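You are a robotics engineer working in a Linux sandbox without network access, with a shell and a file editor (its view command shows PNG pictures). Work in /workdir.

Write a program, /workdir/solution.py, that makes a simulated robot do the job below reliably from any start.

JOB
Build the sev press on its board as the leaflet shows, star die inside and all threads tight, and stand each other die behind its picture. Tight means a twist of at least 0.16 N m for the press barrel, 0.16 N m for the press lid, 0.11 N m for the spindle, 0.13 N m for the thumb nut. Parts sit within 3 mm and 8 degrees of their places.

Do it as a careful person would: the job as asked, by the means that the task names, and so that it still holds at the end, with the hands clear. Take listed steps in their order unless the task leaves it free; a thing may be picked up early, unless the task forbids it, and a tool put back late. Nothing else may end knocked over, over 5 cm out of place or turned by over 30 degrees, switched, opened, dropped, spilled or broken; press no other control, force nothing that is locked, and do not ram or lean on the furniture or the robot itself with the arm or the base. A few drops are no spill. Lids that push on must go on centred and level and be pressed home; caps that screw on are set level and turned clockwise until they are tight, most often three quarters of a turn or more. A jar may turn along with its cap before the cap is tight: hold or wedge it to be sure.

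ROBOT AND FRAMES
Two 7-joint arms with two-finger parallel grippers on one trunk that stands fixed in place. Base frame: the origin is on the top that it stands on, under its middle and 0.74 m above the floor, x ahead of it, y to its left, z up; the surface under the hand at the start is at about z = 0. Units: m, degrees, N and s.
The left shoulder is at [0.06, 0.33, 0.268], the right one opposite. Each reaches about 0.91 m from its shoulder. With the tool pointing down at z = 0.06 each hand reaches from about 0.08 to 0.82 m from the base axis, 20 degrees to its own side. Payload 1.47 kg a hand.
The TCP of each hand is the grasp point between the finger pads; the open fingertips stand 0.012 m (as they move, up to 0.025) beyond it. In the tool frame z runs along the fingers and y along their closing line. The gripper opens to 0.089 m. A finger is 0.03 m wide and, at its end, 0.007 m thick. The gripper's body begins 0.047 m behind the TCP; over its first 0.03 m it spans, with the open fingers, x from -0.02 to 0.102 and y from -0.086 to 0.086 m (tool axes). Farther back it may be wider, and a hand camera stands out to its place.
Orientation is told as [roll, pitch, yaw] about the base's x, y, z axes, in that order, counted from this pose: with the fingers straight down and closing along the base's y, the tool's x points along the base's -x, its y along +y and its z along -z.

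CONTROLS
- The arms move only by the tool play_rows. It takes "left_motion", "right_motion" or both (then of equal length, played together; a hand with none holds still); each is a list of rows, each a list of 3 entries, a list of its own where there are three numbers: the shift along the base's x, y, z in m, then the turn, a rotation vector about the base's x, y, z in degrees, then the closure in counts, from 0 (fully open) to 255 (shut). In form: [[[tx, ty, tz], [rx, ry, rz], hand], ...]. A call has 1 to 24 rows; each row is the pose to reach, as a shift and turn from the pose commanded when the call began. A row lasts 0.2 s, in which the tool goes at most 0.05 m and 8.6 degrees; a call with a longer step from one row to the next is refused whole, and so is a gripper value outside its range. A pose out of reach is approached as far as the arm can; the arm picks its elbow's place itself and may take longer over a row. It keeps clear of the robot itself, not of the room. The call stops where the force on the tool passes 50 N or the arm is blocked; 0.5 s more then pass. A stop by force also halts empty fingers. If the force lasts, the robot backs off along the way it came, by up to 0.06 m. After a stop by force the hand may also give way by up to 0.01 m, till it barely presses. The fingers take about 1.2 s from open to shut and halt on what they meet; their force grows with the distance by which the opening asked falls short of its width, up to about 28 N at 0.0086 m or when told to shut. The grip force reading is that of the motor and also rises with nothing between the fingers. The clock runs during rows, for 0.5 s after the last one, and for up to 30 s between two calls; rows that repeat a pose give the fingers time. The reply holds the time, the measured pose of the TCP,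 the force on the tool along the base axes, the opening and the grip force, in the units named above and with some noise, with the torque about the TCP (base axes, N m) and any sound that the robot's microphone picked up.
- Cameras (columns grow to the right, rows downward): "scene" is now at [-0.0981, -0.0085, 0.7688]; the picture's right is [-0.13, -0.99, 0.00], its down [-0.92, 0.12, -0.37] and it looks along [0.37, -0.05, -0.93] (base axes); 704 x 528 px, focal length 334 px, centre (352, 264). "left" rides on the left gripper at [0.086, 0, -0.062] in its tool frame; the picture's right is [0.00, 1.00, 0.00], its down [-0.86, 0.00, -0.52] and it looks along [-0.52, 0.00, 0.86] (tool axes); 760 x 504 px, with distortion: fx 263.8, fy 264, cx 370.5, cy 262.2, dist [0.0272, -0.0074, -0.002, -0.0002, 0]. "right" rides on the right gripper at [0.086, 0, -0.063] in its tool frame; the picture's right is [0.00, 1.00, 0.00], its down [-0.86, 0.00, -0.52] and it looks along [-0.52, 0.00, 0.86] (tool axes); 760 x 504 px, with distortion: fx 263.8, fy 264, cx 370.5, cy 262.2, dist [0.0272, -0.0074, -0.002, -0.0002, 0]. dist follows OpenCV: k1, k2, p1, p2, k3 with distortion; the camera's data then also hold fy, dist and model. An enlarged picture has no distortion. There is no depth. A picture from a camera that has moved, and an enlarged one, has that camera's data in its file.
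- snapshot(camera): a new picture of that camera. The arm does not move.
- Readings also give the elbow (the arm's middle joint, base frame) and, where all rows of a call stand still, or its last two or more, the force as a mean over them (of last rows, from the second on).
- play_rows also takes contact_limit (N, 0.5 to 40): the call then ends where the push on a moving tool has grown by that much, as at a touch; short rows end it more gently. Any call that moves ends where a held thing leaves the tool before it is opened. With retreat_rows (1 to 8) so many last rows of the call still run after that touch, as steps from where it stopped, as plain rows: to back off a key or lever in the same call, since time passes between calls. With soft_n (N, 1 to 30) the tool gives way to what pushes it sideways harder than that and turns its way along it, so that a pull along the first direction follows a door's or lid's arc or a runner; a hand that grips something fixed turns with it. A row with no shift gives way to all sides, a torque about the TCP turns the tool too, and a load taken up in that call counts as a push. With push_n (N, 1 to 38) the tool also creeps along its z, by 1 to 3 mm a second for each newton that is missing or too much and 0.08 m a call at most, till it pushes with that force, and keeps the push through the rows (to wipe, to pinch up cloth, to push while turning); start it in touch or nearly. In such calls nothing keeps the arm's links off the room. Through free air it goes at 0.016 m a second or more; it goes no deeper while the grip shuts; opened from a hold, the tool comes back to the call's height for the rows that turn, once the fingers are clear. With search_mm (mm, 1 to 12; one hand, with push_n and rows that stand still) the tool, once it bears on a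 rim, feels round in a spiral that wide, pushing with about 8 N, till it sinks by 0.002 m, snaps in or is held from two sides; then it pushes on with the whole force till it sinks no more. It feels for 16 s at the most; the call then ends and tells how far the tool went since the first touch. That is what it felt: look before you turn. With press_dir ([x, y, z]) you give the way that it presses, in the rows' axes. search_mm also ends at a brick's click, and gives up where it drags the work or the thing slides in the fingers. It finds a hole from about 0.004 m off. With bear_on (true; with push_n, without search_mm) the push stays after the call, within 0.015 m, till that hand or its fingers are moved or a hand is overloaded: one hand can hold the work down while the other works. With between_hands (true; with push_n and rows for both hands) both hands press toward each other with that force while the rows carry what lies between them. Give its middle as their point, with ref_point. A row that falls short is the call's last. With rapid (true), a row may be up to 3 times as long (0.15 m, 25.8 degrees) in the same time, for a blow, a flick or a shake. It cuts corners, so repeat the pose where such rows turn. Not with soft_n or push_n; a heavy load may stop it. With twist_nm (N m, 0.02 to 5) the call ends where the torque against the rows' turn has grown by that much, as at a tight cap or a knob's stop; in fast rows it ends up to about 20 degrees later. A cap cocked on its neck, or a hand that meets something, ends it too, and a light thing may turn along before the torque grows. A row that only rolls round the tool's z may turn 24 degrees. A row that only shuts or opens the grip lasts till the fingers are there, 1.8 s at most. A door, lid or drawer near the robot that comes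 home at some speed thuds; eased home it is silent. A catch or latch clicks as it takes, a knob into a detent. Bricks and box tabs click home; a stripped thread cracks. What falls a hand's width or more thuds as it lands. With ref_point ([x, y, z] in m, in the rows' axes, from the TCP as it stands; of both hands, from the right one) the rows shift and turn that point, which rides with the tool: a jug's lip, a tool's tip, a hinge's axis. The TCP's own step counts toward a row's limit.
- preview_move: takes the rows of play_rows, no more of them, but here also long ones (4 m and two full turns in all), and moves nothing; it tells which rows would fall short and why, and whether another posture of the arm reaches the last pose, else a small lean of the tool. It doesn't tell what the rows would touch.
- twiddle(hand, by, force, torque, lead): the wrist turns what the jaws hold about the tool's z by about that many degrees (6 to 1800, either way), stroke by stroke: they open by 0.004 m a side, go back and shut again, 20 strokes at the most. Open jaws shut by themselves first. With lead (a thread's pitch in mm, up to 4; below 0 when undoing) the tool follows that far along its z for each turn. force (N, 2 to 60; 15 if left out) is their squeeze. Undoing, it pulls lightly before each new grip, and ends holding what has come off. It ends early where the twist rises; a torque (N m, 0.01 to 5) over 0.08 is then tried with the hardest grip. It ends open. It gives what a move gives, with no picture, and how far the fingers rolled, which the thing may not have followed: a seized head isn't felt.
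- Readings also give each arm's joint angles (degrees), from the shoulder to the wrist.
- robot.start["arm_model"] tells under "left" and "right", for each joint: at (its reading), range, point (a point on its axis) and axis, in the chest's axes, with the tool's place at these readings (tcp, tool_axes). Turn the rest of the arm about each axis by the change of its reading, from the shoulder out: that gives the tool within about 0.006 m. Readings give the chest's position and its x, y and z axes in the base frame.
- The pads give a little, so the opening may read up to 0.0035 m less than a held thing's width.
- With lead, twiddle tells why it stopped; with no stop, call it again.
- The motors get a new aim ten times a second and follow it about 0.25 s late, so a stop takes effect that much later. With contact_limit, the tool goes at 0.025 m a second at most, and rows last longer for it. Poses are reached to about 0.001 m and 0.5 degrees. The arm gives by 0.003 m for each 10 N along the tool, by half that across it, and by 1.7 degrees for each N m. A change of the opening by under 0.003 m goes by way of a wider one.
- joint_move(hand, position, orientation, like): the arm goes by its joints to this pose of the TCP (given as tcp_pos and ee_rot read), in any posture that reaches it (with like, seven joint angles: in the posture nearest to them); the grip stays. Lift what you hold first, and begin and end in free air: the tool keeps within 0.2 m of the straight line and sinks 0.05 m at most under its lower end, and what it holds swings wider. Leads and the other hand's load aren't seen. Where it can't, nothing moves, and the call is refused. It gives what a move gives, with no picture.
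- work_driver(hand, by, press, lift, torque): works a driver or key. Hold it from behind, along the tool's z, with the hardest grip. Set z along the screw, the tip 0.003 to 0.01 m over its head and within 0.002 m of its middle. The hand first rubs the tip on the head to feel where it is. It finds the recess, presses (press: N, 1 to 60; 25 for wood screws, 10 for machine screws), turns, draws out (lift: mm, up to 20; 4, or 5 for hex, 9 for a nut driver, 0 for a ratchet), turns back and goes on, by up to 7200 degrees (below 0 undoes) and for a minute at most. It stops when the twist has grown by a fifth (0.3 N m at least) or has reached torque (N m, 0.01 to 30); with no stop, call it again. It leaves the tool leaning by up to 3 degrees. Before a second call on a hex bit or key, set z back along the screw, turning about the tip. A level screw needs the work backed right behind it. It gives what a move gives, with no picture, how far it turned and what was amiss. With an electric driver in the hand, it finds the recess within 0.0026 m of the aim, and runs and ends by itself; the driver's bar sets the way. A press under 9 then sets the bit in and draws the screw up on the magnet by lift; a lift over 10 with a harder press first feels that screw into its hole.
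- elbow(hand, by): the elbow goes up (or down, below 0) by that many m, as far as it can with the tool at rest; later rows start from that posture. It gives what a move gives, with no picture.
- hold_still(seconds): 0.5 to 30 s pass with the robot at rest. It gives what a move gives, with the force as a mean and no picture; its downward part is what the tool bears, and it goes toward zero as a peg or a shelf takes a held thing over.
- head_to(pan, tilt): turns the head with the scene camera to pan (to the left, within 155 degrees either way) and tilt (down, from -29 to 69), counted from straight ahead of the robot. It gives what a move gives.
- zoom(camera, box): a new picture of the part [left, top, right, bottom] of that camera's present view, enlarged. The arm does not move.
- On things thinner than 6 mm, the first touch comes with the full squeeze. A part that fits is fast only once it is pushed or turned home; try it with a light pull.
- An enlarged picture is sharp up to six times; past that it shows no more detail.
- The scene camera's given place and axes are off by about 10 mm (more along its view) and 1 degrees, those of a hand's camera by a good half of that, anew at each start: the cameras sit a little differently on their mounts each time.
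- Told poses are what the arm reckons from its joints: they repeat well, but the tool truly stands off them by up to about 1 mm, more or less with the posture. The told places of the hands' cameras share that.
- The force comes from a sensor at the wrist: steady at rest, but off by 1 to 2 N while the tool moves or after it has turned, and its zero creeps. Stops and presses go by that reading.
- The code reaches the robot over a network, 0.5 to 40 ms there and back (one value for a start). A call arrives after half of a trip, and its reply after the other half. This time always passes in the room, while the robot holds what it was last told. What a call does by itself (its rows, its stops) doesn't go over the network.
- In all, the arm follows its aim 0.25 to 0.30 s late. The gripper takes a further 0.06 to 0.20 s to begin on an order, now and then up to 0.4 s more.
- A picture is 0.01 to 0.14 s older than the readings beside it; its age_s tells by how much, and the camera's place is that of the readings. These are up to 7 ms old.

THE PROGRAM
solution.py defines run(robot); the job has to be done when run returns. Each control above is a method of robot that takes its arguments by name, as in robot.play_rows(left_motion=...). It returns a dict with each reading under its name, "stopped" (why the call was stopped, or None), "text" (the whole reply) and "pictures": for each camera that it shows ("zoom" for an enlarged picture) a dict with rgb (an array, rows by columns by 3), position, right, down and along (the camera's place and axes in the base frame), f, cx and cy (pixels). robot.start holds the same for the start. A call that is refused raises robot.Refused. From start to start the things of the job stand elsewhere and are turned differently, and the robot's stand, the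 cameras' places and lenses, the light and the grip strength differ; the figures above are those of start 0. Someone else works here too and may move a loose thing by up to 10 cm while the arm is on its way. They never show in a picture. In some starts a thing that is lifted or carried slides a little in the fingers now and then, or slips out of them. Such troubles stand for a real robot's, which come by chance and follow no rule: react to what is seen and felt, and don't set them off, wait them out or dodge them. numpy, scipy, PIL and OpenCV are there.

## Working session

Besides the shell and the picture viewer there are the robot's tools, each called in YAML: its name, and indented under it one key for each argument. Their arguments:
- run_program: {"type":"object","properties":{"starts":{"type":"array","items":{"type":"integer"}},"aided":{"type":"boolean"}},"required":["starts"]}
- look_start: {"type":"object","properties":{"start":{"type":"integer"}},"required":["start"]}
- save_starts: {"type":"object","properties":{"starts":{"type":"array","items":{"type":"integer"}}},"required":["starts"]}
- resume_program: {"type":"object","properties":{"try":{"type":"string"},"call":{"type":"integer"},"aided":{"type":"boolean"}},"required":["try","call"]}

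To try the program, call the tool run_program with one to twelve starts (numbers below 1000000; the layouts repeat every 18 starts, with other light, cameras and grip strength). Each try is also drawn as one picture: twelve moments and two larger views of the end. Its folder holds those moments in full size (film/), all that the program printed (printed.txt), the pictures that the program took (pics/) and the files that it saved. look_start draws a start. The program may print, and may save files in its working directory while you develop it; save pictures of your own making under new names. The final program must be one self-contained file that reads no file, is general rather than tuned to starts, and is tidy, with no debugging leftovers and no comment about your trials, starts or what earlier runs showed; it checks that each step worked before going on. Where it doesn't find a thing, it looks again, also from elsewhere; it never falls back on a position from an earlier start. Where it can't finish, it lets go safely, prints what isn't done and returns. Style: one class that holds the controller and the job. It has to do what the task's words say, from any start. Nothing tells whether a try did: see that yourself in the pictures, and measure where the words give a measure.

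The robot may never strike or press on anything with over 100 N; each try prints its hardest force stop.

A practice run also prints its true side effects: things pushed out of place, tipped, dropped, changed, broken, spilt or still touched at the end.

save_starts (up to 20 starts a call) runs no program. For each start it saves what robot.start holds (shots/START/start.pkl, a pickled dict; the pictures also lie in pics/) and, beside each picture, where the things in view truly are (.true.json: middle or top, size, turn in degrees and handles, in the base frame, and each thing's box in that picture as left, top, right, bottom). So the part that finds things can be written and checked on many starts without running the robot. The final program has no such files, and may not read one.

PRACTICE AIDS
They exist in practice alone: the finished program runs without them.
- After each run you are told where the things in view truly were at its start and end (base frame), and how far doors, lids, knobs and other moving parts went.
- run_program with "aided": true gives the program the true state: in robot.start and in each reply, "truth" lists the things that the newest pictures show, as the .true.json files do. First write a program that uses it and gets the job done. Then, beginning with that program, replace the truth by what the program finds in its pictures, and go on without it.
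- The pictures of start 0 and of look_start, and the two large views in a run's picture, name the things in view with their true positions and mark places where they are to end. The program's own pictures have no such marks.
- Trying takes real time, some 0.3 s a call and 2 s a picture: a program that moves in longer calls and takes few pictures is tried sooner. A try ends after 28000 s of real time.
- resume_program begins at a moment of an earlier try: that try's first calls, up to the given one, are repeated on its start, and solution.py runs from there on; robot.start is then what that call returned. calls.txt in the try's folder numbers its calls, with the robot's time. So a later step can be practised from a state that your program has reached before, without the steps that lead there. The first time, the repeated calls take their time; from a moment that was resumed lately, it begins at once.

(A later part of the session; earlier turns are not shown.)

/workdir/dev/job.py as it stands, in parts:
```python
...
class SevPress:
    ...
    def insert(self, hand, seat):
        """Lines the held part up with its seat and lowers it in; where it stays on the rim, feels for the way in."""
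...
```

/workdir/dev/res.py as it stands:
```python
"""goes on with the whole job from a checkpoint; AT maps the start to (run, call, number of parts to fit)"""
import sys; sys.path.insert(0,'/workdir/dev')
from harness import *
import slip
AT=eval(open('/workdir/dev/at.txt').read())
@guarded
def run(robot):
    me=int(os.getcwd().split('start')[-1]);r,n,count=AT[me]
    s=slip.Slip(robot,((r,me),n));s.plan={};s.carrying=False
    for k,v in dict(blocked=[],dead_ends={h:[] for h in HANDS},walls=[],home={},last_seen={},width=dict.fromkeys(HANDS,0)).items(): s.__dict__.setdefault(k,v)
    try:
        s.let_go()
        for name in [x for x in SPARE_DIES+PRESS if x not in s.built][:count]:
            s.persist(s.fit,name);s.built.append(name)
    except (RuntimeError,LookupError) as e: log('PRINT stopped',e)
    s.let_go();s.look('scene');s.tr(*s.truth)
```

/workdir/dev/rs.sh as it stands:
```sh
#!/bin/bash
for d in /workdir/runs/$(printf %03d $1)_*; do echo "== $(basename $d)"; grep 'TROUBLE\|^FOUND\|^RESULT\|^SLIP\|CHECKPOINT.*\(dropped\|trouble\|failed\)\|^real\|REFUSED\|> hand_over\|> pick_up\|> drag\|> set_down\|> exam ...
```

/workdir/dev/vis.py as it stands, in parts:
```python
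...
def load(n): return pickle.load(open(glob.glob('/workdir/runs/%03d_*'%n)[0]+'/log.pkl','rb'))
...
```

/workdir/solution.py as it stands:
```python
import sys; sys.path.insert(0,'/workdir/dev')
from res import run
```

resume_program:
  try: "033_start54"
  call: 456
  aided: true

```text
start 54: the program ran to its end; ended at 747 s after 60 calls; force stops 0; side effects: none; picture: runs/038_start54/film.png
truly, at the start (base frame, m): press board middle [0.193, -0.095, 0.012], turned -89.0 degrees; die ring middle [0.334, 0.004, 0.01], turned -114.0 degrees; fine die middle [0.301, -0.31, 0.029], turned -90.0 degrees; coarse die middle [0.181, -0.31, 0.029], turned -90.0 degrees; ribbon die middle [0.361, -0.311, 0.029], turned -90.0 degrees; three hole die middle [0.241, -0.31, 0.029], turned -90.0 degrees; star die middle [0.261, -0.462, 0.026], turned -81.0 degrees; piston middle [0.417, 0.103, 0.037], turned 88.0 degrees; cross handle middle [0.134, 0.084, 0.008], turned 19.0 degrees; press barrel middle [0.285, 0.353, 0.048], turned 51.0 degrees; press lid middle [0.037, 0.183, 0.014], turned 149.0 degrees; spindle middle [0.34, -0.449, 0.062], turned -81.0 degrees; thumb nut middle [0.258, 0.127, 0.01], turned -106.0 degrees; sev press leaflet middle [0.524, -0.153, 0.133], turned -93.0 degrees; die holder middle [0.271, -0.31, 0.009], turned -90.0 degrees; parts holder middle [0.301, -0.455, 0.02], turned -81.0 degrees
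truly, at the end (base frame, m): press board middle [0.193, -0.096, 0.012], turned -89.0 degrees; die ring middle [0.192, -0.03, 0.026], turned -149.0 degrees; fine die middle [0.234, -0.12, 0.036], turned -89.0 degrees; coarse die middle [0.235, -0.187, 0.035], turned -88.0 degrees; ribbon die middle [0.177, -0.121, 0.035], turned 91.0 degrees; three hole die middle [0.178, -0.188, 0.035], turned -89.0 degrees; star die middle [0.192, -0.031, 0.021], turned -36.0 degrees; piston middle [0.417, 0.103, 0.037], turned 88.0 degrees; cross handle middle [0.134, 0.084, 0.008], turned 19.0 degrees; press barrel middle [0.285, 0.353, 0.048], turned 51.0 degrees; press lid middle [0.037, 0.183, 0.014], turned 149.0 degrees; spindle middle [0.34, -0.449, 0.062], turned -81.0 degrees; thumb nut middle [0.258, 0.127, 0.01], turned -106.0 degrees; parts holder middle [0.301, -0.455, 0.02], turned -81.0 degrees; die holder middle [0.301, -0.307, 0.009], turned -90.0 degrees; sev press leaflet middle [0.524, -0.153, 0.133], turned -93.0 degrees
```

```bash
cd /workdir; cut -c1-200 runs/038_start54/out.txt | sed -n 10,44p; dev/rs.sh 38 | cut -c1-1200
```

```text
  #460 t655.4 play_ l4  p[191.8, -30.4, 349.7] r[0.0, -0.1, -150.1] F[-0.1, -0.6, 1.3] Tz0.0 w88.5/0.0 q[-6, -39, 53, 113, 30, 92, 71]
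  #461 t657.5 joint l  p[339.9, 460.6, 350.0] r[-0.1, 0.0, -154.9] F[0.2, -0.8, 1.5] Tz0.02 w88.5/0.1 q[-24, -33, -1, 127, 0, 86, 1]
  #462 t659.2 play_ r2  p[339.9, -459.9, 350.0] r[-0.1, -0.1, 154.9] F[-0.68, 1.57, 1.47] Tz-0.03 w73.2/0.0 q[-24, -33, -1, 127, 0, 86, 0]
  #464 t664.5 play_ r24  p[191.7, -29.1, 140.2] r[-0.1, 0.0, -88.3] F[-0.25, 1.52, 0.92] Tz-0.02 w73.5/0.1 q[23, -27, 43, 152, 24, 51, -44]
  #465 t665.3 play_ r1  p[191.8, -29.2, 140.2] r[0.0, 0.0, -88.3] F[-0.56, 1.24, 1.09] Tz-0.03 w73.5/0.1 q[23, -28, 43, 152, 24, 51, -44]
     < hover [right (0.0 0.0 29.8 y-60.0 t0.1,0.0)]
     = measure v466 die ring (191.6 -31.5 15.9 y151.5 t0.0,0.1) -> [(191.3 -31.9 16.1 y151.2 t0.0,0.1) 0.8077]
  #467 t667.4 play_ r7  p[191.5, -29.9, 61.8] r[-0.2, -0.1, -88.8] F[-0.41, 1.45, 0.98] Tz-0.02 w73.2/0.0 q[17, -12, 52, 157, 18, 32, -38]
     = measure v468 die ring (191.3 -31.9 16.1 y151.2 t0.0,0.1) -> [(191.5 -31.8 16.1 y151.2 t0.0,0.1) 0.7419]
  #469 t669.1 play_ r5  p[191.3, -31.3, 56.0] r[-0.2, -0.1, -88.8] F[-0.42, 1.19, 1.16] Tz-0.03 w73.2/0.0 q[17, -10, 52, 157, 17, 30, -37]
     > close_in right die ring (0.0 0.0 29.8 y-60.0 t0.1,0.0) 59
  #470 t670.8 play_ r6 {'contact_limit': 6} p[191.8, -30.4, 46.1] r[0.3, 0.3, -88.8] F[0.09, 0.07, -0.05] Tz0.0 w73.2/0.1 q[15, -8, 54, 158, 14, 27, -35]
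  #471 t672.3 play_ r2  p[191.8, -30.3, 46.2] r[0.3, 0.3, -88.8] F[0.0, -0.04, 0.27] Tz0.01 w59.2/27.3 q[15, -8, 54, 158, 14, 27, -35]
    < seize [right (0.0 0.0 29.8 y-60.0 t0.1,0.0)]
    = measure v472 die ring (191.5 -31.8 16.1 y151.2 t0.0,0.1) -> [(191.7 -31.8 16.1 y151.2 t-0.0,0.1) 0.7582]
    > lift_off right die ring (-0.7 -0.2 30.2 y-60.1 t0.4,0.3)
  #473 t674.6 play_ r8  p[191.7, -30.5, 75.9] r[0.4, 0.3, -88.8] F[0.04, 0.0, -1.52] Tz0.0 w59.2/27.4 q[18, -16, 52, 157, 22, 35, -41]
     = measure v474 die ring (191.9 -31.9 46.2 y151.2 t-0.0,0.1) -> [(191.9 -31.8 46.2 y151.3 t-0.1,0.0) 0.6234]
    TRUTH die ring (191.7 -31.9 45.9 y151.3 t-0.1,0.1) {'centre': [0.192, -0.031, 0.056], 'yaw': -29.0, 'tilt': 0, 'foot_top_z': [0.046, 0.066]}
   < take right
    TRUTH die ring (191.7 -31.9 45.9 y151.3 t-0.1,0.1) {'centre': [0.192, -0.031, 0.056], 'yaw': -29.0, 'tilt': 0, 'foot_top_z': [0.046, 0.066]}
  #475 preview right hand would fall short: row 5, 6, 7 (row 5: joint 2, 7 at its end (1 is at the shoulder); short by 0.006 m and 11.0 degrees; 
  #476 preview right hand would fall short: row 4, 5 (row 4: joint 2, 7 at its end (1 is at the shoulder); short by 0.009 m and 21.0 degrees; ano
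  #478 t681.0 play_ r24  p[234.9, -294.4, 128.7] r[0.6, 0.4, 93.1] F[-0.3, 0.1, -1.4] Tz0.0 w59.2/27.2 q[-21, -74, 37, 176, 36, 78, 69]
  #479 t685.2 play_ r18  p[261.1, -460.8, 103.8] r[0.1, 0.1, -20.6] F[0.71, -1.47, -2.79] Tz0.02 w59.2/27.6 q[-78, -53, 52, 168, 46, 61, 133]
   = measure v480 parts holder (301.2 -456.8 0.0 y-80.7 t-0.0,0.0) -> [(300.6 -456.0 0.7 y-80.6 t-0.0,0.0) 0.873]
  #481 t691.0 play_ r24 {'contact_limit': 4} p[263.6, -463.8, 44.0] r[0.2, 0.4, -20.6] F[-0.2, 0.2, -0.8] Tz0.0 w59.2/27.5 q[-68, -26, 45, 172, 36, 33, 143]
  #482 t691.9 play_ r2 {'contact_limit': 4} p[263.4, -463.7, 44.0] r[0.2, 0.4, -20.6] F[0.0, 0.0, -0.94] Tz0.0 w59.2/27.5 q[-68, -26, 45, 172, 36, 33, 143]
  #483 t695.7 play_ r16  p[263.9, -463.4, 84.3] r[0.2, 0.3, -20.6] F[-0.06, -0.03, -1.34] Tz-0.01 w59.2/27.5 q[-66, -38, 40, 170, 33, 46, 144]
   > install right
    > bring right
  #484 preview right hand would fall short: row 4, 5, 6, 7 (row 4: the arm would meet the robot's body; short by 0.055 m and 144.0 degrees; anoth
  #485 preview right hand would fall short: row 5, 6, 7 (row 5: joint 7 at its end (1 is at the shoulder); short by 0.055 m and 151.0 degrees; an
  #487 t702.6 play_ r24  p[197.3, -65.4, 134.5] r[0.2, 0.2, 137.2] F[-0.6, 1.1, -0.1] Tz-0.03 w59.2/26.9 q[8, -44, 55, 156, 40, 60, 73]
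  #488 t704.5 play_ r7  p[192.0, -29.8, 79.3] r[0.5, 0.4, 151.6] F[-0.37, 1.49, -0.38] Tz-0.03 w59.2/27.5 q[0, -28, 71, 154, 39, 44, 66]
== 038_start54
ex;FOUND [-0.4 -0.3 -0.6] tilt 0 true 0 z21 die ring;real 93;
```

resume_program:
  try: "032_start39"
  call: 254
  aided: true

```text
start 39: the program ran to its end; ended at 416 s after 4 calls; force stops 0; side effects: none; picture: runs/039_start39/film.png
truly, at the start (base frame, m): press board middle [0.349, -0.127, 0.012], turned -94.0 degrees; die ring middle [0.484, 0.241, 0.01], turned 98.0 degrees; fine die middle [0.302, -0.324, 0.029], turned -85.0 degrees; coarse die middle [0.182, -0.334, 0.029], turned -85.0 degrees; ribbon die middle [0.362, -0.318, 0.029], turned -85.0 degrees; three hole die middle [0.242, -0.329, 0.029], turned -85.0 degrees; star die middle [0.178, -0.474, 0.026], turned -82.0 degrees; piston middle [0.232, -0.103, 0.037], turned 9.0 degrees; cross handle middle [0.356, 0.159, 0.008], turned -88.0 degrees; press barrel middle [0.133, 0.091, 0.048], turned 77.0 degrees; press lid middle [0.225, 0.246, 0.014], turned 118.0 degrees; spindle middle [0.258, -0.463, 0.062], turned -82.0 degrees; thumb nut middle [0.253, 0.107, 0.01], turned -166.0 degrees; sev press leaflet middle [0.551, -0.12, 0.133], turned -94.0 degrees; parts holder middle [0.218, -0.468, 0.02], turned -82.0 degrees
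truly, at the end (base frame, m): press board middle [0.349, -0.127, 0.012], turned -94.0 degrees; die ring middle [0.353, -0.062, 0.026], turned 86.0 degrees; fine die middle [0.387, -0.155, 0.036], turned 86.0 degrees; coarse die middle [0.383, -0.221, 0.036], turned -94.0 degrees; ribbon die middle [0.331, -0.151, 0.035], turned 86.0 degrees; three hole die middle [0.326, -0.218, 0.036], turned 86.0 degrees; star die middle [0.359, -0.066, 0.035], turned 180.0 degrees; piston middle [0.232, -0.103, 0.037], turned 9.0 degrees; cross handle middle [0.356, 0.159, 0.008], turned -88.0 degrees; press barrel middle [0.133, 0.091, 0.048], turned 77.0 degrees; press lid middle [0.225, 0.246, 0.014], turned 118.0 degrees; spindle middle [0.258, -0.463, 0.062], turned -82.0 degrees; thumb nut middle [0.253, 0.107, 0.01], turned -166.0 degrees; sev press leaflet middle [0.551, -0.12, 0.133], turned -94.0 degrees; die holder middle [0.301, -0.327, 0.009], turned -85.0 degrees
```

resume_program:
  try: "033_start62"
  call: 355
  aided: true

```text
start 62: the program ran to its end; ended at 945 s after 135 calls; force stops 0; side effects: none; picture: runs/040_start62/film.png
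truly, at the start (base frame, m): press board middle [0.344, -0.026, 0.012], turned 98.0 degrees; die ring middle [0.12, 0.198, 0.01], turned 42.0 degrees; fine die middle [0.395, -0.236, 0.029], turned -76.0 degrees; coarse die middle [0.279, -0.265, 0.029], turned -76.0 degrees; ribbon die middle [0.453, -0.222, 0.029], turned -76.0 degrees; three hole die middle [0.337, -0.251, 0.029], turned -76.0 degrees; star die middle [0.294, -0.379, 0.026], turned -105.0 degrees; piston middle [0.191, -0.111, 0.037], turned 64.0 degrees; cross handle middle [0.205, 0.116, 0.008], turned 95.0 degrees; press barrel middle [0.481, -0.052, 0.048], turned -68.0 degrees; press lid middle [0.361, 0.187, 0.014], turned -92.0 degrees; spindle middle [0.372, -0.399, 0.062], turned -105.0 degrees; thumb nut middle [0.479, 0.339, 0.01], turned -167.0 degrees; die holder middle [0.366, -0.243, 0.009], turned -76.0 degrees; sev press leaflet middle [0.648, 0.042, 0.133], turned -96.0 degrees; parts holder middle [0.333, -0.389, 0.02], turned -105.0 degrees
truly, at the end (base frame, m): press board middle [0.343, -0.027, 0.012], turned 99.0 degrees; die ring middle [0.353, -0.091, 0.026], turned 36.0 degrees; fine die middle [0.299, -0.009, 0.035], turned -81.0 degrees; coarse die middle [0.29, 0.057, 0.035], turned -81.0 degrees; ribbon die middle [0.356, 0.0, 0.035], turned 99.0 degrees; three hole die middle [0.346, 0.066, 0.036], turned -82.0 degrees; piston middle [0.191, -0.111, 0.037], turned 64.0 degrees; cross handle middle [0.205, 0.116, 0.008], turned 95.0 degrees; press barrel middle [0.353, -0.091, 0.07], turned -117.0 degrees; press lid middle [0.361, 0.187, 0.014], turned -92.0 degrees; spindle middle [0.372, -0.399, 0.062], turned -104.0 degrees; thumb nut middle [0.479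, 0.339, 0.01], turned -167.0 degrees; die holder middle [0.365, -0.243, 0.009], turned -76.0 degrees; sev press leaflet middle [0.652, 0.042, 0.133], turned -95.0 degrees; parts holder middle [0.333, -0.389, 0.02], turned -104.0 degrees
```

resume_program:
  try: "033_start55"
  call: 415
  aided: true

```text
start 55: the program ran to its end; ended at 1109 s after 231 calls; force stops 0; side effects: none; picture: runs/041_start55/film.png
truly, at the start (base frame, m): press board middle [0.297, 0.061, 0.012], turned -95.0 degrees; die ring middle [0.325, 0.349, 0.01], turned -50.0 degrees; fine die middle [0.346, -0.154, 0.029], turned -101.0 degrees; coarse die middle [0.228, -0.131, 0.029], turned -101.0 degrees; ribbon die middle [0.405, -0.165, 0.029], turned -101.0 degrees; three hole die middle [0.287, -0.142, 0.029], turned -101.0 degrees; star die middle [0.289, -0.321, 0.026], turned -67.0 degrees; piston middle [0.301, 0.254, 0.037], turned -69.0 degrees; cross handle middle [0.462, 0.169, 0.008], turned 51.0 degrees; press barrel middle [0.143, 0.224, 0.048], turned -127.0 degrees; press lid middle [0.29, 0.523, 0.014], turned -83.0 degrees; spindle middle [0.362, -0.29, 0.062], turned -67.0 degrees; thumb nut middle [0.507, 0.418, 0.01], turned -147.0 degrees; die holder middle [0.316, -0.148, 0.009], turned -101.0 degrees; sev press leaflet middle [0.641, 0.106, 0.133], turned -93.0 degrees; parts holder middle [0.326, -0.305, 0.02], turned -67.0 degrees
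truly, at the end (base frame, m): press board middle [0.294, 0.063, 0.012], turned -96.0 degrees; die ring middle [0.3, 0.128, 0.026], turned -96.0 degrees; fine die middle [0.346, -0.154, 0.03], turned -101.0 degrees; coarse die middle [0.325, -0.032, 0.035], turned -95.0 degrees; ribbon die middle [0.279, 0.033, 0.049], turned -102.0 degrees; three hole die middle [0.271, -0.139, 0.02], turned -115.0 degrees; star die middle [0.3, 0.128, 0.021], turned 86.0 degrees; piston middle [0.306, 0.26, 0.037], turned -74.0 degrees; cross handle middle [0.462, 0.169, 0.008], turned 51.0 degrees; press barrel middle [0.288, 0.232, 0.037], turned -146.0 degrees; press lid middle [0.275, 0.131, 0.047], turned 44.0 degrees; spindle middle [0.337, 0.158, 0.033], turned -110.0 degrees; thumb nut middle [0.507, 0.418, 0.01], turned -147.0 degrees; die holder middle [0.316, -0.148, 0.009], turned -101.0 degrees; sev press leaflet middle [0.641, 0.106, 0.133], turned -93.0 degrees
```

```bash
cd /workdir; for r in 39 40 41; do dev/rs.sh $r | cut -c1-1200; done
```

```text
== 039_start39
PRINT stopped the star die slipped out of the fingers;real 224;
== 040_start62
TROUBLE barrel ("the press barrel didn't take its thread");392;set_down right;#398 joint_move REFUSED it found no way there; nothing moved;#399 joint_move REFUSED it found no way there; nothing moved;#403 joint_move REFUSED it found no way there; nothing moved;#404 joint_move REFUSED it found no way there; nothing moved;ex;FOUND [-0.9 -1. -1.4] tilt 90 true 90 z26 ;pick;set_down left;ex;FOUND [-0.2 0.5 -0.5] tilt 0 true 0 z48 ;real 692;
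== 041_start55
6 ex;FOUND [ 0.5 -3.1 1.8] tilt 48 true 53 z57 ;pick;TROUBLE spindle ('the fingers met something at the spindle');509;ex;FOUND [ 1.5 -0.7 -2. ] tilt 51 true 53 z57 ;pick;set_down left;ex;FOUND [1.9 0.7 3.7] tilt 92 true 85 z9 ;pick;hand_over left;TROUBLE spindle RuntimeError('the spindle neither runs down its thread nor comes off');641;PRINT stopped the spindle neither runs down its thread nor comes off;real 1134;
```

```bash
cd /workdir; head -12 runs/041_start55/out.txt | cut -c1-220; ls runs/041_start55 | head -20; python3 - <<'E'
import sys;sys.path.insert(0,'dev')
from harness import *
ids=sorted(int(os.path.basename(p)[:-4]) for p in glob.glob('runs/041_start55/v/*.pkl'))
v=pickle.load(open(f'runs/041_start55/v/{ids[3]}.pkl','rb'))
print(ids[3])
for n,t in v['truth'].items(): print(n,t['centre'],t['tilt'])
E
```

```text
> let_go
  #416 t606.4 play_ r2  p[303.5, 125.7, 250.2] r[0.1, -0.3, -34.8] F[-0.02, 0.03, -0.1] Tz0.04 w12.1/0.0 q[28, 10, 37, 103, -7, 69, -78]
  #417 t608.0 play_ r5  p[302.8, 125.9, 310.0] r[0.1, 0.0, -34.9] F[-0.03, -0.26, 0.24] Tz0.04 w12.1/0.1 q[28, 9, 37, 95, -6, 78, -79]
> fit spindle
 > fetch spindle
  > hunt spindle
   > examine spindle [0.304  0.1254 0.085 ] 0.1367
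  #419 t608.8 play_ r1  p[303.1, 125.6, 349.5] r[0.1, 0.0, -34.8] F[0.2, -0.2, 0.0] Tz0.04 w12.1/0.0 q[28, 10, 38, 88, -6, 85, -79]
  #420 t611.2 joint r  p[339.6, -460.5, 349.7] r[0.1, 0.0, 155.0] F[0.4, -0.1, 0.2] Tz0.0 w12.1/0.0 q[-24, -33, 0, 127, 0, 86, 0]
  #421 t613.4 play_ l2  p[339.5, 459.9, 350.0] r[0.2, -0.1, -155.2] F[-0.26, -0.31, -0.29] Tz0.01 w79.2/0.1 q[-24, -33, 0, 127, 0, 86, 0]
  #423 t616.5 play_ l13  p[303.9, 125.5, 291.6] r[-0.1, 0.0, 150.0] F[-0.07, -0.29, -0.47] Tz0.0 w79.2/0.1 q[3, -37, 28, 135, 17, 79, -7]
  #426 t620.2 play_ l15  p[304.1, 125.2, 291.6] r[-0.3, 0.1, 60.0] F[-0.21, 0.09, -2.04] Tz0.0 w79.2/0.1 q[24, -33, 12, 136, 7, 76, -87]
calls.txt
cp_499.pkl
cp_509.pkl
cp_526.pkl
cp_558.pkl
cp_641.pkl
film
film.png
out.txt
pics
printed.txt
solution.py
v
434
press board [0.294, 0.063, 0.012] 0
die ring [0.301, 0.128, 0.031] 9
fine die [0.346, -0.154, 0.03] 0
coarse die [0.325, -0.032, 0.035] 0
ribbon die [0.278, 0.037, 0.05] 0
three hole die [0.271, -0.139, 0.02] 90
star die [0.302, 0.126, 0.026] 9
piston [0.305, 0.259, 0.037] 0
cross handle [0.462, 0.169, 0.008] 0
press barrel [0.286, 0.23, 0.037] 106
press lid [0.289, 0.131, 0.054] 9
spindle [0.287, 0.09, 0.057] 53
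thumb nut [0.507, 0.418, 0.01] 0
die holder [0.316, -0.148, 0.009] 0
sev press leaflet [0.641, 0.106, 0.133] 0
parts holder [0.326, -0.305, 0.02] 0
```

View /workdir/runs/041_start55/film.png

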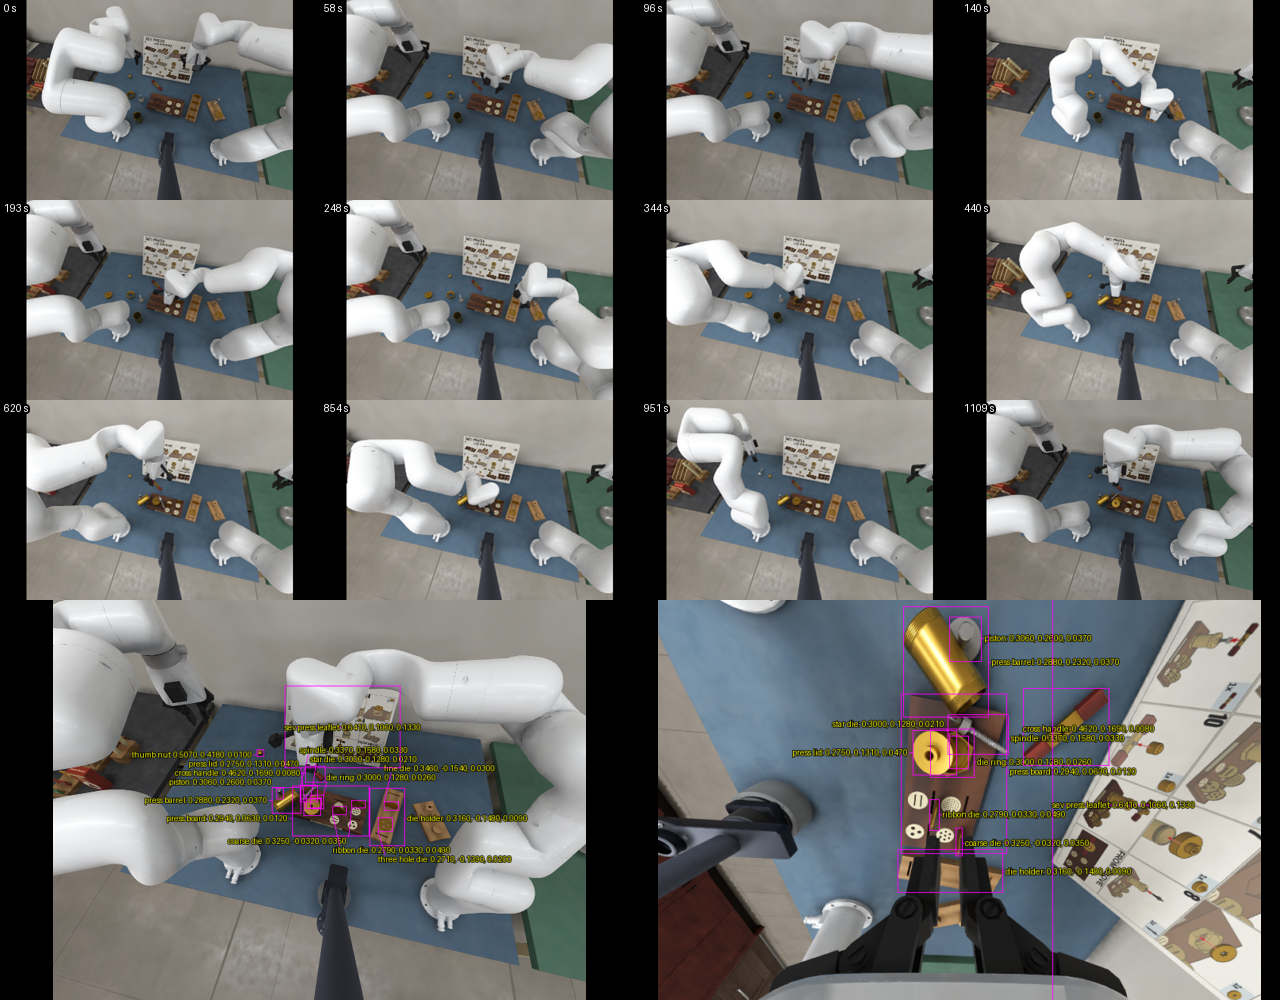

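```bash
cd /workdir; python3 - <<'E'
import sys;sys.path.insert(0,'dev')
from harness import *
for r in ('033_start62','040_start62'):
    ids=sorted(int(os.path.basename(p)[:-4]) for p in glob.glob(f'runs/{r}/v/*.pkl'));last=None
    for i in ids:
        t=pickle.load(open(f'runs/{r}/v/{i}.pkl','rb'))['truth'].get('sev press leaflet')
        if t and (t['centre'],t['yaw'])!=last: last=(t['centre'],t['yaw']);print(r,i,last)
E
sed -n '/TROUBLE/,$p' runs/040_start62/out.txt | grep -v "measure\|TRUTH" | cut -c1-170 | head -64
```

```text
033_start62 7 ([0.648, 0.042, 0.133], -96.0)
033_start62 307 ([0.652, 0.042, 0.133], -95.0)
040_start62 372 ([0.652, 0.042, 0.133], -95.0)
TROUBLE press barrel LookupError("the press barrel didn't take its thread")

CHECKPOINT 392 trouble real 490
> let_go
  #395 t720.7 play_ r8 {'contact_limit': 6} p[353.3, -93.5, 171.3] r[0.3, 0.1, 61.2] F[-0.07, 0.11, -2.5] Tz0.01 w51.7/27.6 q[-52, 67, 110, 135, -60, 87, -155]
 > set_down right
  #397 t723.9 play_ r5  p[353.3, -93.4, 351.2] r[0.3, 0.1, 61.2] F[-0.3, 0.6, -2.5] Tz0.0 w51.7/27.3 q[-48, 57, 127, 112, -44, 105, -160]
  #398 joint_move REFUSED it found no way there; nothing moved
  #399 joint_move REFUSED it found no way there; nothing moved
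  #400 preview right hand would fall short: row 4, 5, 6, 7, 8 (row 4: joint 7 at its end (1 is at the shoulder); short by 0.056 m and 171.0 degre
  #401 preview right hand would fall short: row 4, 5, 6, 7, 8 (row 4: the arm would meet the robot's body; short by 0.063 m and 176.0 degrees; an
  #402 preview right hand would fall short: row 4, 5, 6, 7, 8 (row 4: joint 7 at its end (1 is at the shoulder); short by 0.05 m and 166.0 degree
  #403 joint_move REFUSED it found no way there; nothing moved
  #404 joint_move REFUSED it found no way there; nothing moved
  #405 preview right hand would fall short: row 4, 5, 6, 7, 8 (row 4: joint 7 at its end (1 is at the shoulder); short by 0.058 m and 169.0 degre
  #406 preview right hand would fall short: row 4, 5, 6, 7, 8 (row 4: joint 7 at its end (1 is at the shoulder); short by 0.044 m and 174.0 degre
  #408 t730.6 play_ r24  p[281.3, 280.1, 351.4] r[30.0, 64.9, -89.6] F[0.0, 0.0, -2.6] Tz0.01 w51.7/27.3 q[46, 17, 44, 112, 66, -37, -75]
  #409 t733.6 play_ r12  p[281.3, 280.5, 94.0] r[30.0, 64.8, -89.4] F[0.15, 0.09, -2.62] Tz0.04 w51.7/27.2 q[50, 55, 36, 117, 25, -65, -48]
  #410 t736.3 play_ r12 {'contact_limit': 3} p[281.1, 281.2, 54.8] r[30.4, 65.1, -89.1] F[-0.07, -0.79, 0.94] Tz-0.01 w51.7/27.6 q[51, 62, 34, 113, 21, -68, -46] stopped 
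  #411 t737.7 play_ r2  p[280.9, 281.4, 54.9] r[30.3, 65.2, -89.2] F[-0.02, 0.49, -0.09] Tz0.01 w63.1/0.2 q[51, 62, 34, 113, 21, -68, -46]
  #412 t740.5 play_ r11  p[247.3, 225.9, 80.5] r[30.3, 65.1, -89.2] F[0.0, 0.14, 0.07] Tz-0.02 w63.1/0.1 q[49, 54, 37, 128, 23, -75, -43]
> fit press barrel
 > fetch press barrel
  > hunt press barrel
   > examine press barrel [0.2985 0.3092 0.015 ] 0.09
  #414 t742.5 play_ r7  p[246.1, 226.3, 350.0] r[30.2, 65.2, -89.2] F[0.1, 0.1, -0.7] Tz0.0 w63.1/0.0 q[40, 4, 50, 128, 63, -35, -61]
  #415 t745.8 joint r  p[339.2, -460.5, 350.3] r[0.0, 0.1, 155.1] F[0.0, -0.3, -0.6] Tz0.01 w63.1/0.0 q[-23, -33, -1, 127, -1, 86, 1]
  #417 t748.8 play_ l12  p[379.6, 309.4, 174.6] r[0.0, -0.1, -179.9] F[0.18, -0.35, -0.21] Tz0.02 w79.0/0.1 q[-10, -27, 13, 151, 7, 55, -2]
  #420 t752.5 play_ l15  p[299.5, 149.8, 174.7] r[0.1, 0.0, 89.9] F[-0.31, 0.67, 0.82] Tz-0.02 w79.0/0.1 q[22, -32, 15, 154, 9, 57, -61]
  #423 t758.1 play_ l24  p[299.7, 470.0, 174.7] r[0.1, -0.1, -90.2] F[-0.3, 0.7, 0.8] Tz-0.02 w79.0/0.0 q[-47, -38, 16, 158, 11, 59, 50]
  #424 t759.2 play_ l3  p[299.4, 469.8, 174.4] r[0.1, -0.1, -90.3] F[-0.38, 0.64, 0.93] Tz-0.01 w79.0/0.0 q[-47, -38, 16, 158, 11, 59, 50]
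   < examine [0.7335 (273.4 270.8 24.3 y-14.1 t27.2,62.8) [0.2952 0.3119 0.0275]]
FOUND press barrel err [-0.9 -1.  -1.4] tilt 90 true 90 z26 
CHECKPOINT 425 found real 533
  > pick_up press barrel
  #426 t774.6 play_ l2  p[299.5, 469.7, 174.3] r[0.1, -0.1, -90.3] F[-0.26, 0.81, 1.0] Tz-0.01 w69.9/0.0 q[-47, -38, 16, 158, 11, 59, 50]
  #428 t777.8 play_ l13  p[324.5, 369.7, 103.2] r[0.0, -30.0, -117.4] F[0.03, 1.59, 0.37] Tz0.1 w69.9/0.0 q[-35, -8, 12, 149, 22, 66, 25]
  #430 t778.9 play_ l2  p[324.6, 369.7, 103.3] r[0.1, -30.0, -117.4] F[-0.27, 1.57, 1.13] Tz0.09 w69.9/0.1 q[-35, -9, 12, 149, 22, 66, 25]
   > close_in left press barrel (-56.1 -0.0 44.2 y180.0 t59.6,0.0) 52
  #431 t783.2 play_ l19 {'contact_limit': 6} p[307.6, 334.4, 34.7] r[0.1, -30.0, -117.4] F[-0.05, -0.02, -0.2] Tz0.01 w69.9/0.1 q[-31, -1, 14, 156, 28, 50, 23]
  #432 t785.4 play_ l2  p[307.5, 334.4, 34.7] r[0.0, -30.0, -117.0] F[-0.26, -0.16, 0.13] Tz-0.02 w50.9/28.0 q[-31, -1, 14, 156, 29, 50, 23]
   > lift_off left press barrel (-56.1 -0.0 44.2 y180.0 t59.6,0.0)
  #433 t787.5 play_ l8  p[306.9, 334.4, 64.9] r[0.0, -29.9, -117.0] F[-0.06, -0.2, -2.33] Tz0.0 w50.9/28.1 q[-31, -8, 14, 156, 27, 57, 25]
    SLID press barrel [-1.2 -0.1 -1.1  0.  -0.7  0.1]
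  < pick_up left
  > set_down left
  #436 t793.3 play_ l21  p[521.0, 440.6, 110.9] r[0.3, 60.1, 135.8] F[0.5, -2.74, -2.82] Tz0.23 w50.9/28.1 q[-25, 14, -10, 135, 83, 62, -144]
  #437 t796.0 play_ l12 {'contact_limit': 3} p[520.3, 440.4, 71.4] r[-0.2, 60.4, 134.8] F[-0.2, -0.53, -0.38] Tz-0.01 w50.9/28.1 q[-26, 21, -9, 134, 86, 62, -150] stopped
  #438 t797.4 play_ l2  p[520.3, 440.4, 71.3] r[-0.2, 60.4, 134.8] F[0.12, -0.01, 0.2] Tz-0.03 w62.7/0.1 q[-26, 21, -9, 134, 86, 62, -150]
  #439 t800.2 play_ l11  p[477.1, 483.2, 105.7] r[-0.2, 60.4, 134.8] F[0.14, -0.12, 0.1] Tz-0.01 w62.7/0.1 q[-31, 14, -14, 136, 76, 68, -147]
  > hunt press barrel
   > examine press barrel [0.5265 0.4331 0.015 ] 0.09
  #440 t801.6 play_ l2  p[477.1, 483.3, 105.7] r[-0.2, 60.4, 134.8] F[0.32, -0.14, 0.04] Tz-0.02 w79.4/0.0 q[-31, 14, -14, 136, 76, 68, -147]
  #442 t805.6 play_ l17  p[526.4, 433.9, 175.6] r[0.0, 0.2, -180.0] F[-0.2, 0.89, -0.34] Tz0.0 w79.4/0.1 q[-19, 5, 7, 120, -1, 55, -12]
  #445 t809.3 play_ l15  p[526.7, 434.4, 175.1] r[0.0, 0.2, -90.0] F[-0.21, 2.07, 0.77] Tz-0.03 w79.4/0.1 q[-15, 5, 2, 120, 0, 55, 78]
  #447 preview left hand would fall short: row 4 (row 4: joint 7 at its end (1 is at the shoulder); short by 0.0 m and 32.0 degrees; another post
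  #449 t814.9 play_ l24  p[526.7, 434.0, 175.3] r[-0.1, 0.3, 89.8] F[0.0, 2.2, 1.0] Tz-0.03 w79.4/0.0 q[-21, 5, 8, 120, 0, 55, -102]
  #450 t816.9 play_ l7  p[526.9, 433.7, 174.7] r[0.0, -0.1, 60.1] F[-0.51, 2.85, 1.48] Tz-0.04 w79.4/0.0 q[-21, 5, 9, 120, -1, 55, -132]
   < examine [0.4534 (527.3 436.0 -0.1 y-114.2 t-0.6,-1.8) [0.5247 0.4312 0.0612]]
FOUND press barrel err [-0.2  0.5 -0.5] tilt 0 true 0 z48 
CHECKPOINT 451 found real 586
  > take press barrel
   > seize press barrel [left right]
    > hover press barrel [left right]
```

```bash
cd /workdir; export OMP_NUM_THREADS=1 OPENBLAS_NUM_THREADS=1; sed -i 's/^        s.let_go()$/        s.persist(s.let_go)/' dev/res.py; time timeout 560 python3 dev/fake.py "[0,3,7]" all 2>&1 | cut -c1-150 | tail -42
```

```text
 0 thumb nut    side r316 gap  5 DRAG [35. 35.  0.] 3s
 3 thumb nut    side r229 gap151 r w25 lean 0/0 x-9 d7.0 lay 2s -> lean 60/0 tilt 30 drop -0 4s
 7 thumb nut    side r285 gap190 r w25 lean 59/0 x-9 d7.0 lay 2s -> lean -5/0 tilt 25 drop 0 3s
 0 thumb nut    inv  r319 gap  5 r w25 lean -14/0 x-9 d4.0 lay 5s -> lean 60/-7 tilt 104 drop 0 7s
 3 thumb nut    inv  r230 gap152 r w25 lean 0/0 x-9 d7.0 lay 7s -> lean 60/7 tilt 119 drop 0 8s
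 7 thumb nut    inv  r279 gap189 r w25 lean 60/0 x-9 d4.0 lay 6s -> lean -20/0 tilt 100 drop 0 8s
 0 die ring     side r352 gap 13 r w59 lean 45/30 x-9 d7.0 lay 4s -> lean -20/0 tilt 25 drop -0 5s
 3 die ring     side r378 gap 74 l w59 lean -14/-29 x-0 d4.0 lay 5s -> lean 60/0 tilt 15 drop -0 6s
 7 die ring     side r391 gap137 l w59 lean 59/30 x-9 d4.0 lay 4s -> lean -20/0 tilt 10 drop -0 5s
 0 die ring     inv  r352 gap 10 r w59 lean -29/0 x9 d7.0 lay 5s -> lean 59/0 tilt 90 drop 0 7s
 3 die ring     inv  r384 gap 74 l w59 lean 60/0 x-9 d7.0 pass 4s -> (450.0 -40.0 329.8 y30.0 t-0.0,-0.0) [-10.  34.  10. 131.  95. 114.  16.] 7s
 7 die ring     inv  r386 gap117 r w59 lean 60/0 x-9 d7.0 pass 5s -> (450.0 40.0 329.8 y-30.0 t-0.0,0.0) [-10.  34.  10. 131.  95. 114.  16.] 10s
 0 press lid    side r215 gap 33 r w60 lean -14/0 x-0 d11.0 pass 4s -> (450.0 40.0 223.8 y-15.0 t-0.0,0.0) [-40.  31.  37. 149.  97.  87.   3.] 4s
 3 press lid    side r118 gap 31 l w60 lean -29/0 x-9 d11.0 lay 3s -> lean 49/0 tilt 10 drop 1 4s
 7 press lid    side r347 gap 80 r w60 lean 59/0 x0 d11.0 lay 4s -> lean -10/0 tilt 20 drop 0 6s
 0 press lid    inv  r228 gap 22 r w60 lean 60/0 x0 d7.0 pass 16s -> (450.0 40.0 323.8 y-15.0 t-0.0,0.0) [ -2.  25.   4. 149. 109. 117.   6.] 20s
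 3 press lid    inv  r127 gap 32 r w60 lean 60/0 x-9 d11.0 pass 11s -> (450.0 40.0 323.8 y-15.0 t-0.0,0.0) [ -6.  27.   9. 148. 109. 115.   5.] 13s
 7 press lid    inv  r339 gap 74 r w60 lean 60/0 x-9 d11.0 pass 14s -> (450.0 40.0 323.8 y0.0 t-0.0,0.0) [-155.  -37.  156.  132.  108.  131.   20.] 1
 0 press barrel side r219 gap 88 r w52 lean 45/0 x25 d-13.7 lay 4s -> lean -45/0 tilt 0 drop -0 6s
 3 press barrel side r215 gap 54 r w52 lean -29/0 x-30 d-6.5 lay 5s -> lean 59/0 tilt 0 drop 0 6s
 7 press barrel side r602 gap118 l w52 lean 60/0 x17 d-19.3 lay 3s -> lean -30/0 tilt 0 drop -0 4s
 0 piston       side r438 gap 22 l w14 lean -29/0 x0 d7.0 lay 4s -> lean 65/6 tilt 10 drop -0 4s
 3 piston       side r275 gap 66 r w14 lean -15/0 x-0 d7.0 lay 5s -> lean 65/-6 tilt 23 drop -0 6s
 7 piston       side r617 gap 68 l w14 lean 0/0 x0 d11.0 lay 3s -> lean 65/-6 tilt 38 drop 0 5s
 0 spindle      side r287 gap 10 r w10 lean 0/0 x-0 d4.0 pass 7s -> (450.0 40.0 292.0 y-30.0 t-0.0,0.0) [-28.   2.  25. 138.  83.  87.  40.] 7s
 3 spindle      side r294 gap 14 r w10 lean 0/0 x-0 d4.0 pass 8s -> (450.0 40.0 292.0 y90.0 t0.0,-0.0) [  46.    3.  -50.  138.   85.   90. -141.] 8s
 7 spindle      side r376 gap 34 r w10 lean 0/0 x-9 d4.0 pass 9s -> (450.0 40.0 292.0 y-90.0 t-0.0,0.0) [ -4.   3.   0. 138.  84.  87.  38.] 9s
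 0 cross handle edge r211 gap 12 r w15 lean 15/0 x-9 d7.0 pass 7s -> (390.0 40.0 229.5 y-15.0 t-0.0,0.0) [-26.  12.  21. 142.  83.  89. 117.] 8s
 3 cross handle edge r275 gap 50 l w15 lean -14/0 x-80 d-16.8 pass 6s -> (450.0 -40.0 229.5 y45.0 t-0.0,-0.0) [ -4. -12.   8. 169. 122.  79. -70.] 6s
 7 cross handle edge r466 gap 16 r w15 lean 14/0 x-9 d7.0 pass 11s -> (450.0 40.0 229.5 y-15.0 t-0.0,0.0) [-22.  20.  18. 130.  82.  88. 121.] 11s
 0 star die     flat r262 gap  5 r w51 lean 0/0 x0 d2.5 fit 3s  3s
 3 star die     flat r163 gap  5 r w51 lean 0/0 x0 d2.5 fit 5s  5s
 7 star die     flat r241 gap  3 r w51 lean 0/0 x0 d2.5 fit 4s  4s
 0 fine die     flat r211 gap 11 r w51 lean 0/0 x0 d2.5 pass 7s -> (450.0 40.0 224.5 y-15.0 t-0.0,0.0) [-18.   2.  17. 156. 103.  84.  21.] 8s
 3 fine die     flat r231 gap  0 r w51 lean 0/0 x0 d2.5 pass 4s -> (450.0 40.0 224.5 y0.0 t-0.0,0.0) [-15.  16.  11. 137.  85.  89.  27.] 4s
 7 fine die     flat r335 gap 20 r w51 lean 0/0 x0 d2.5 pass 5s -> (450.0 40.0 224.5 y0.0 t-0.0,0.0) [-23.  17.  19. 137.  84.  87.  28.] 5s
 0 ribbon die   flat r299 gap 19 r w51 lean 0/0 x0 d2.5 pass 5s -> (450.0 40.0 224.5 y-15.0 t-0.0,0.0) [-10.   2.   9. 156. 103.  85.  21.] 5s
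 3 ribbon die   flat r291 gap  0 r w51 lean 0/0 x0 d2.5 pass 5s -> (450.0 40.0 224.5 y0.0 t-0.0,0.0) [-15.  16.  11. 137.  85.  89.  27.] 5s
 7 ribbon die   flat r417 gap 19 r w51 lean 0/0 x0 d2.5 pass 4s -> (450.0 40.0 224.5 y0.0 t-0.0,0.0) [-19.  16.  15. 137.  84.  88.  28.] 4s
39 cases; longest 20
real	2m13.430s
user	4m22.887s
sys	0m0.831s
```

```bash
cd /workdir; printf "import sys; sys.path.insert(0,'/workdir/dev')\nfrom slip import run\n" > solution.py; cp -r src /tmp/src_042
```

```text
(no output)
```

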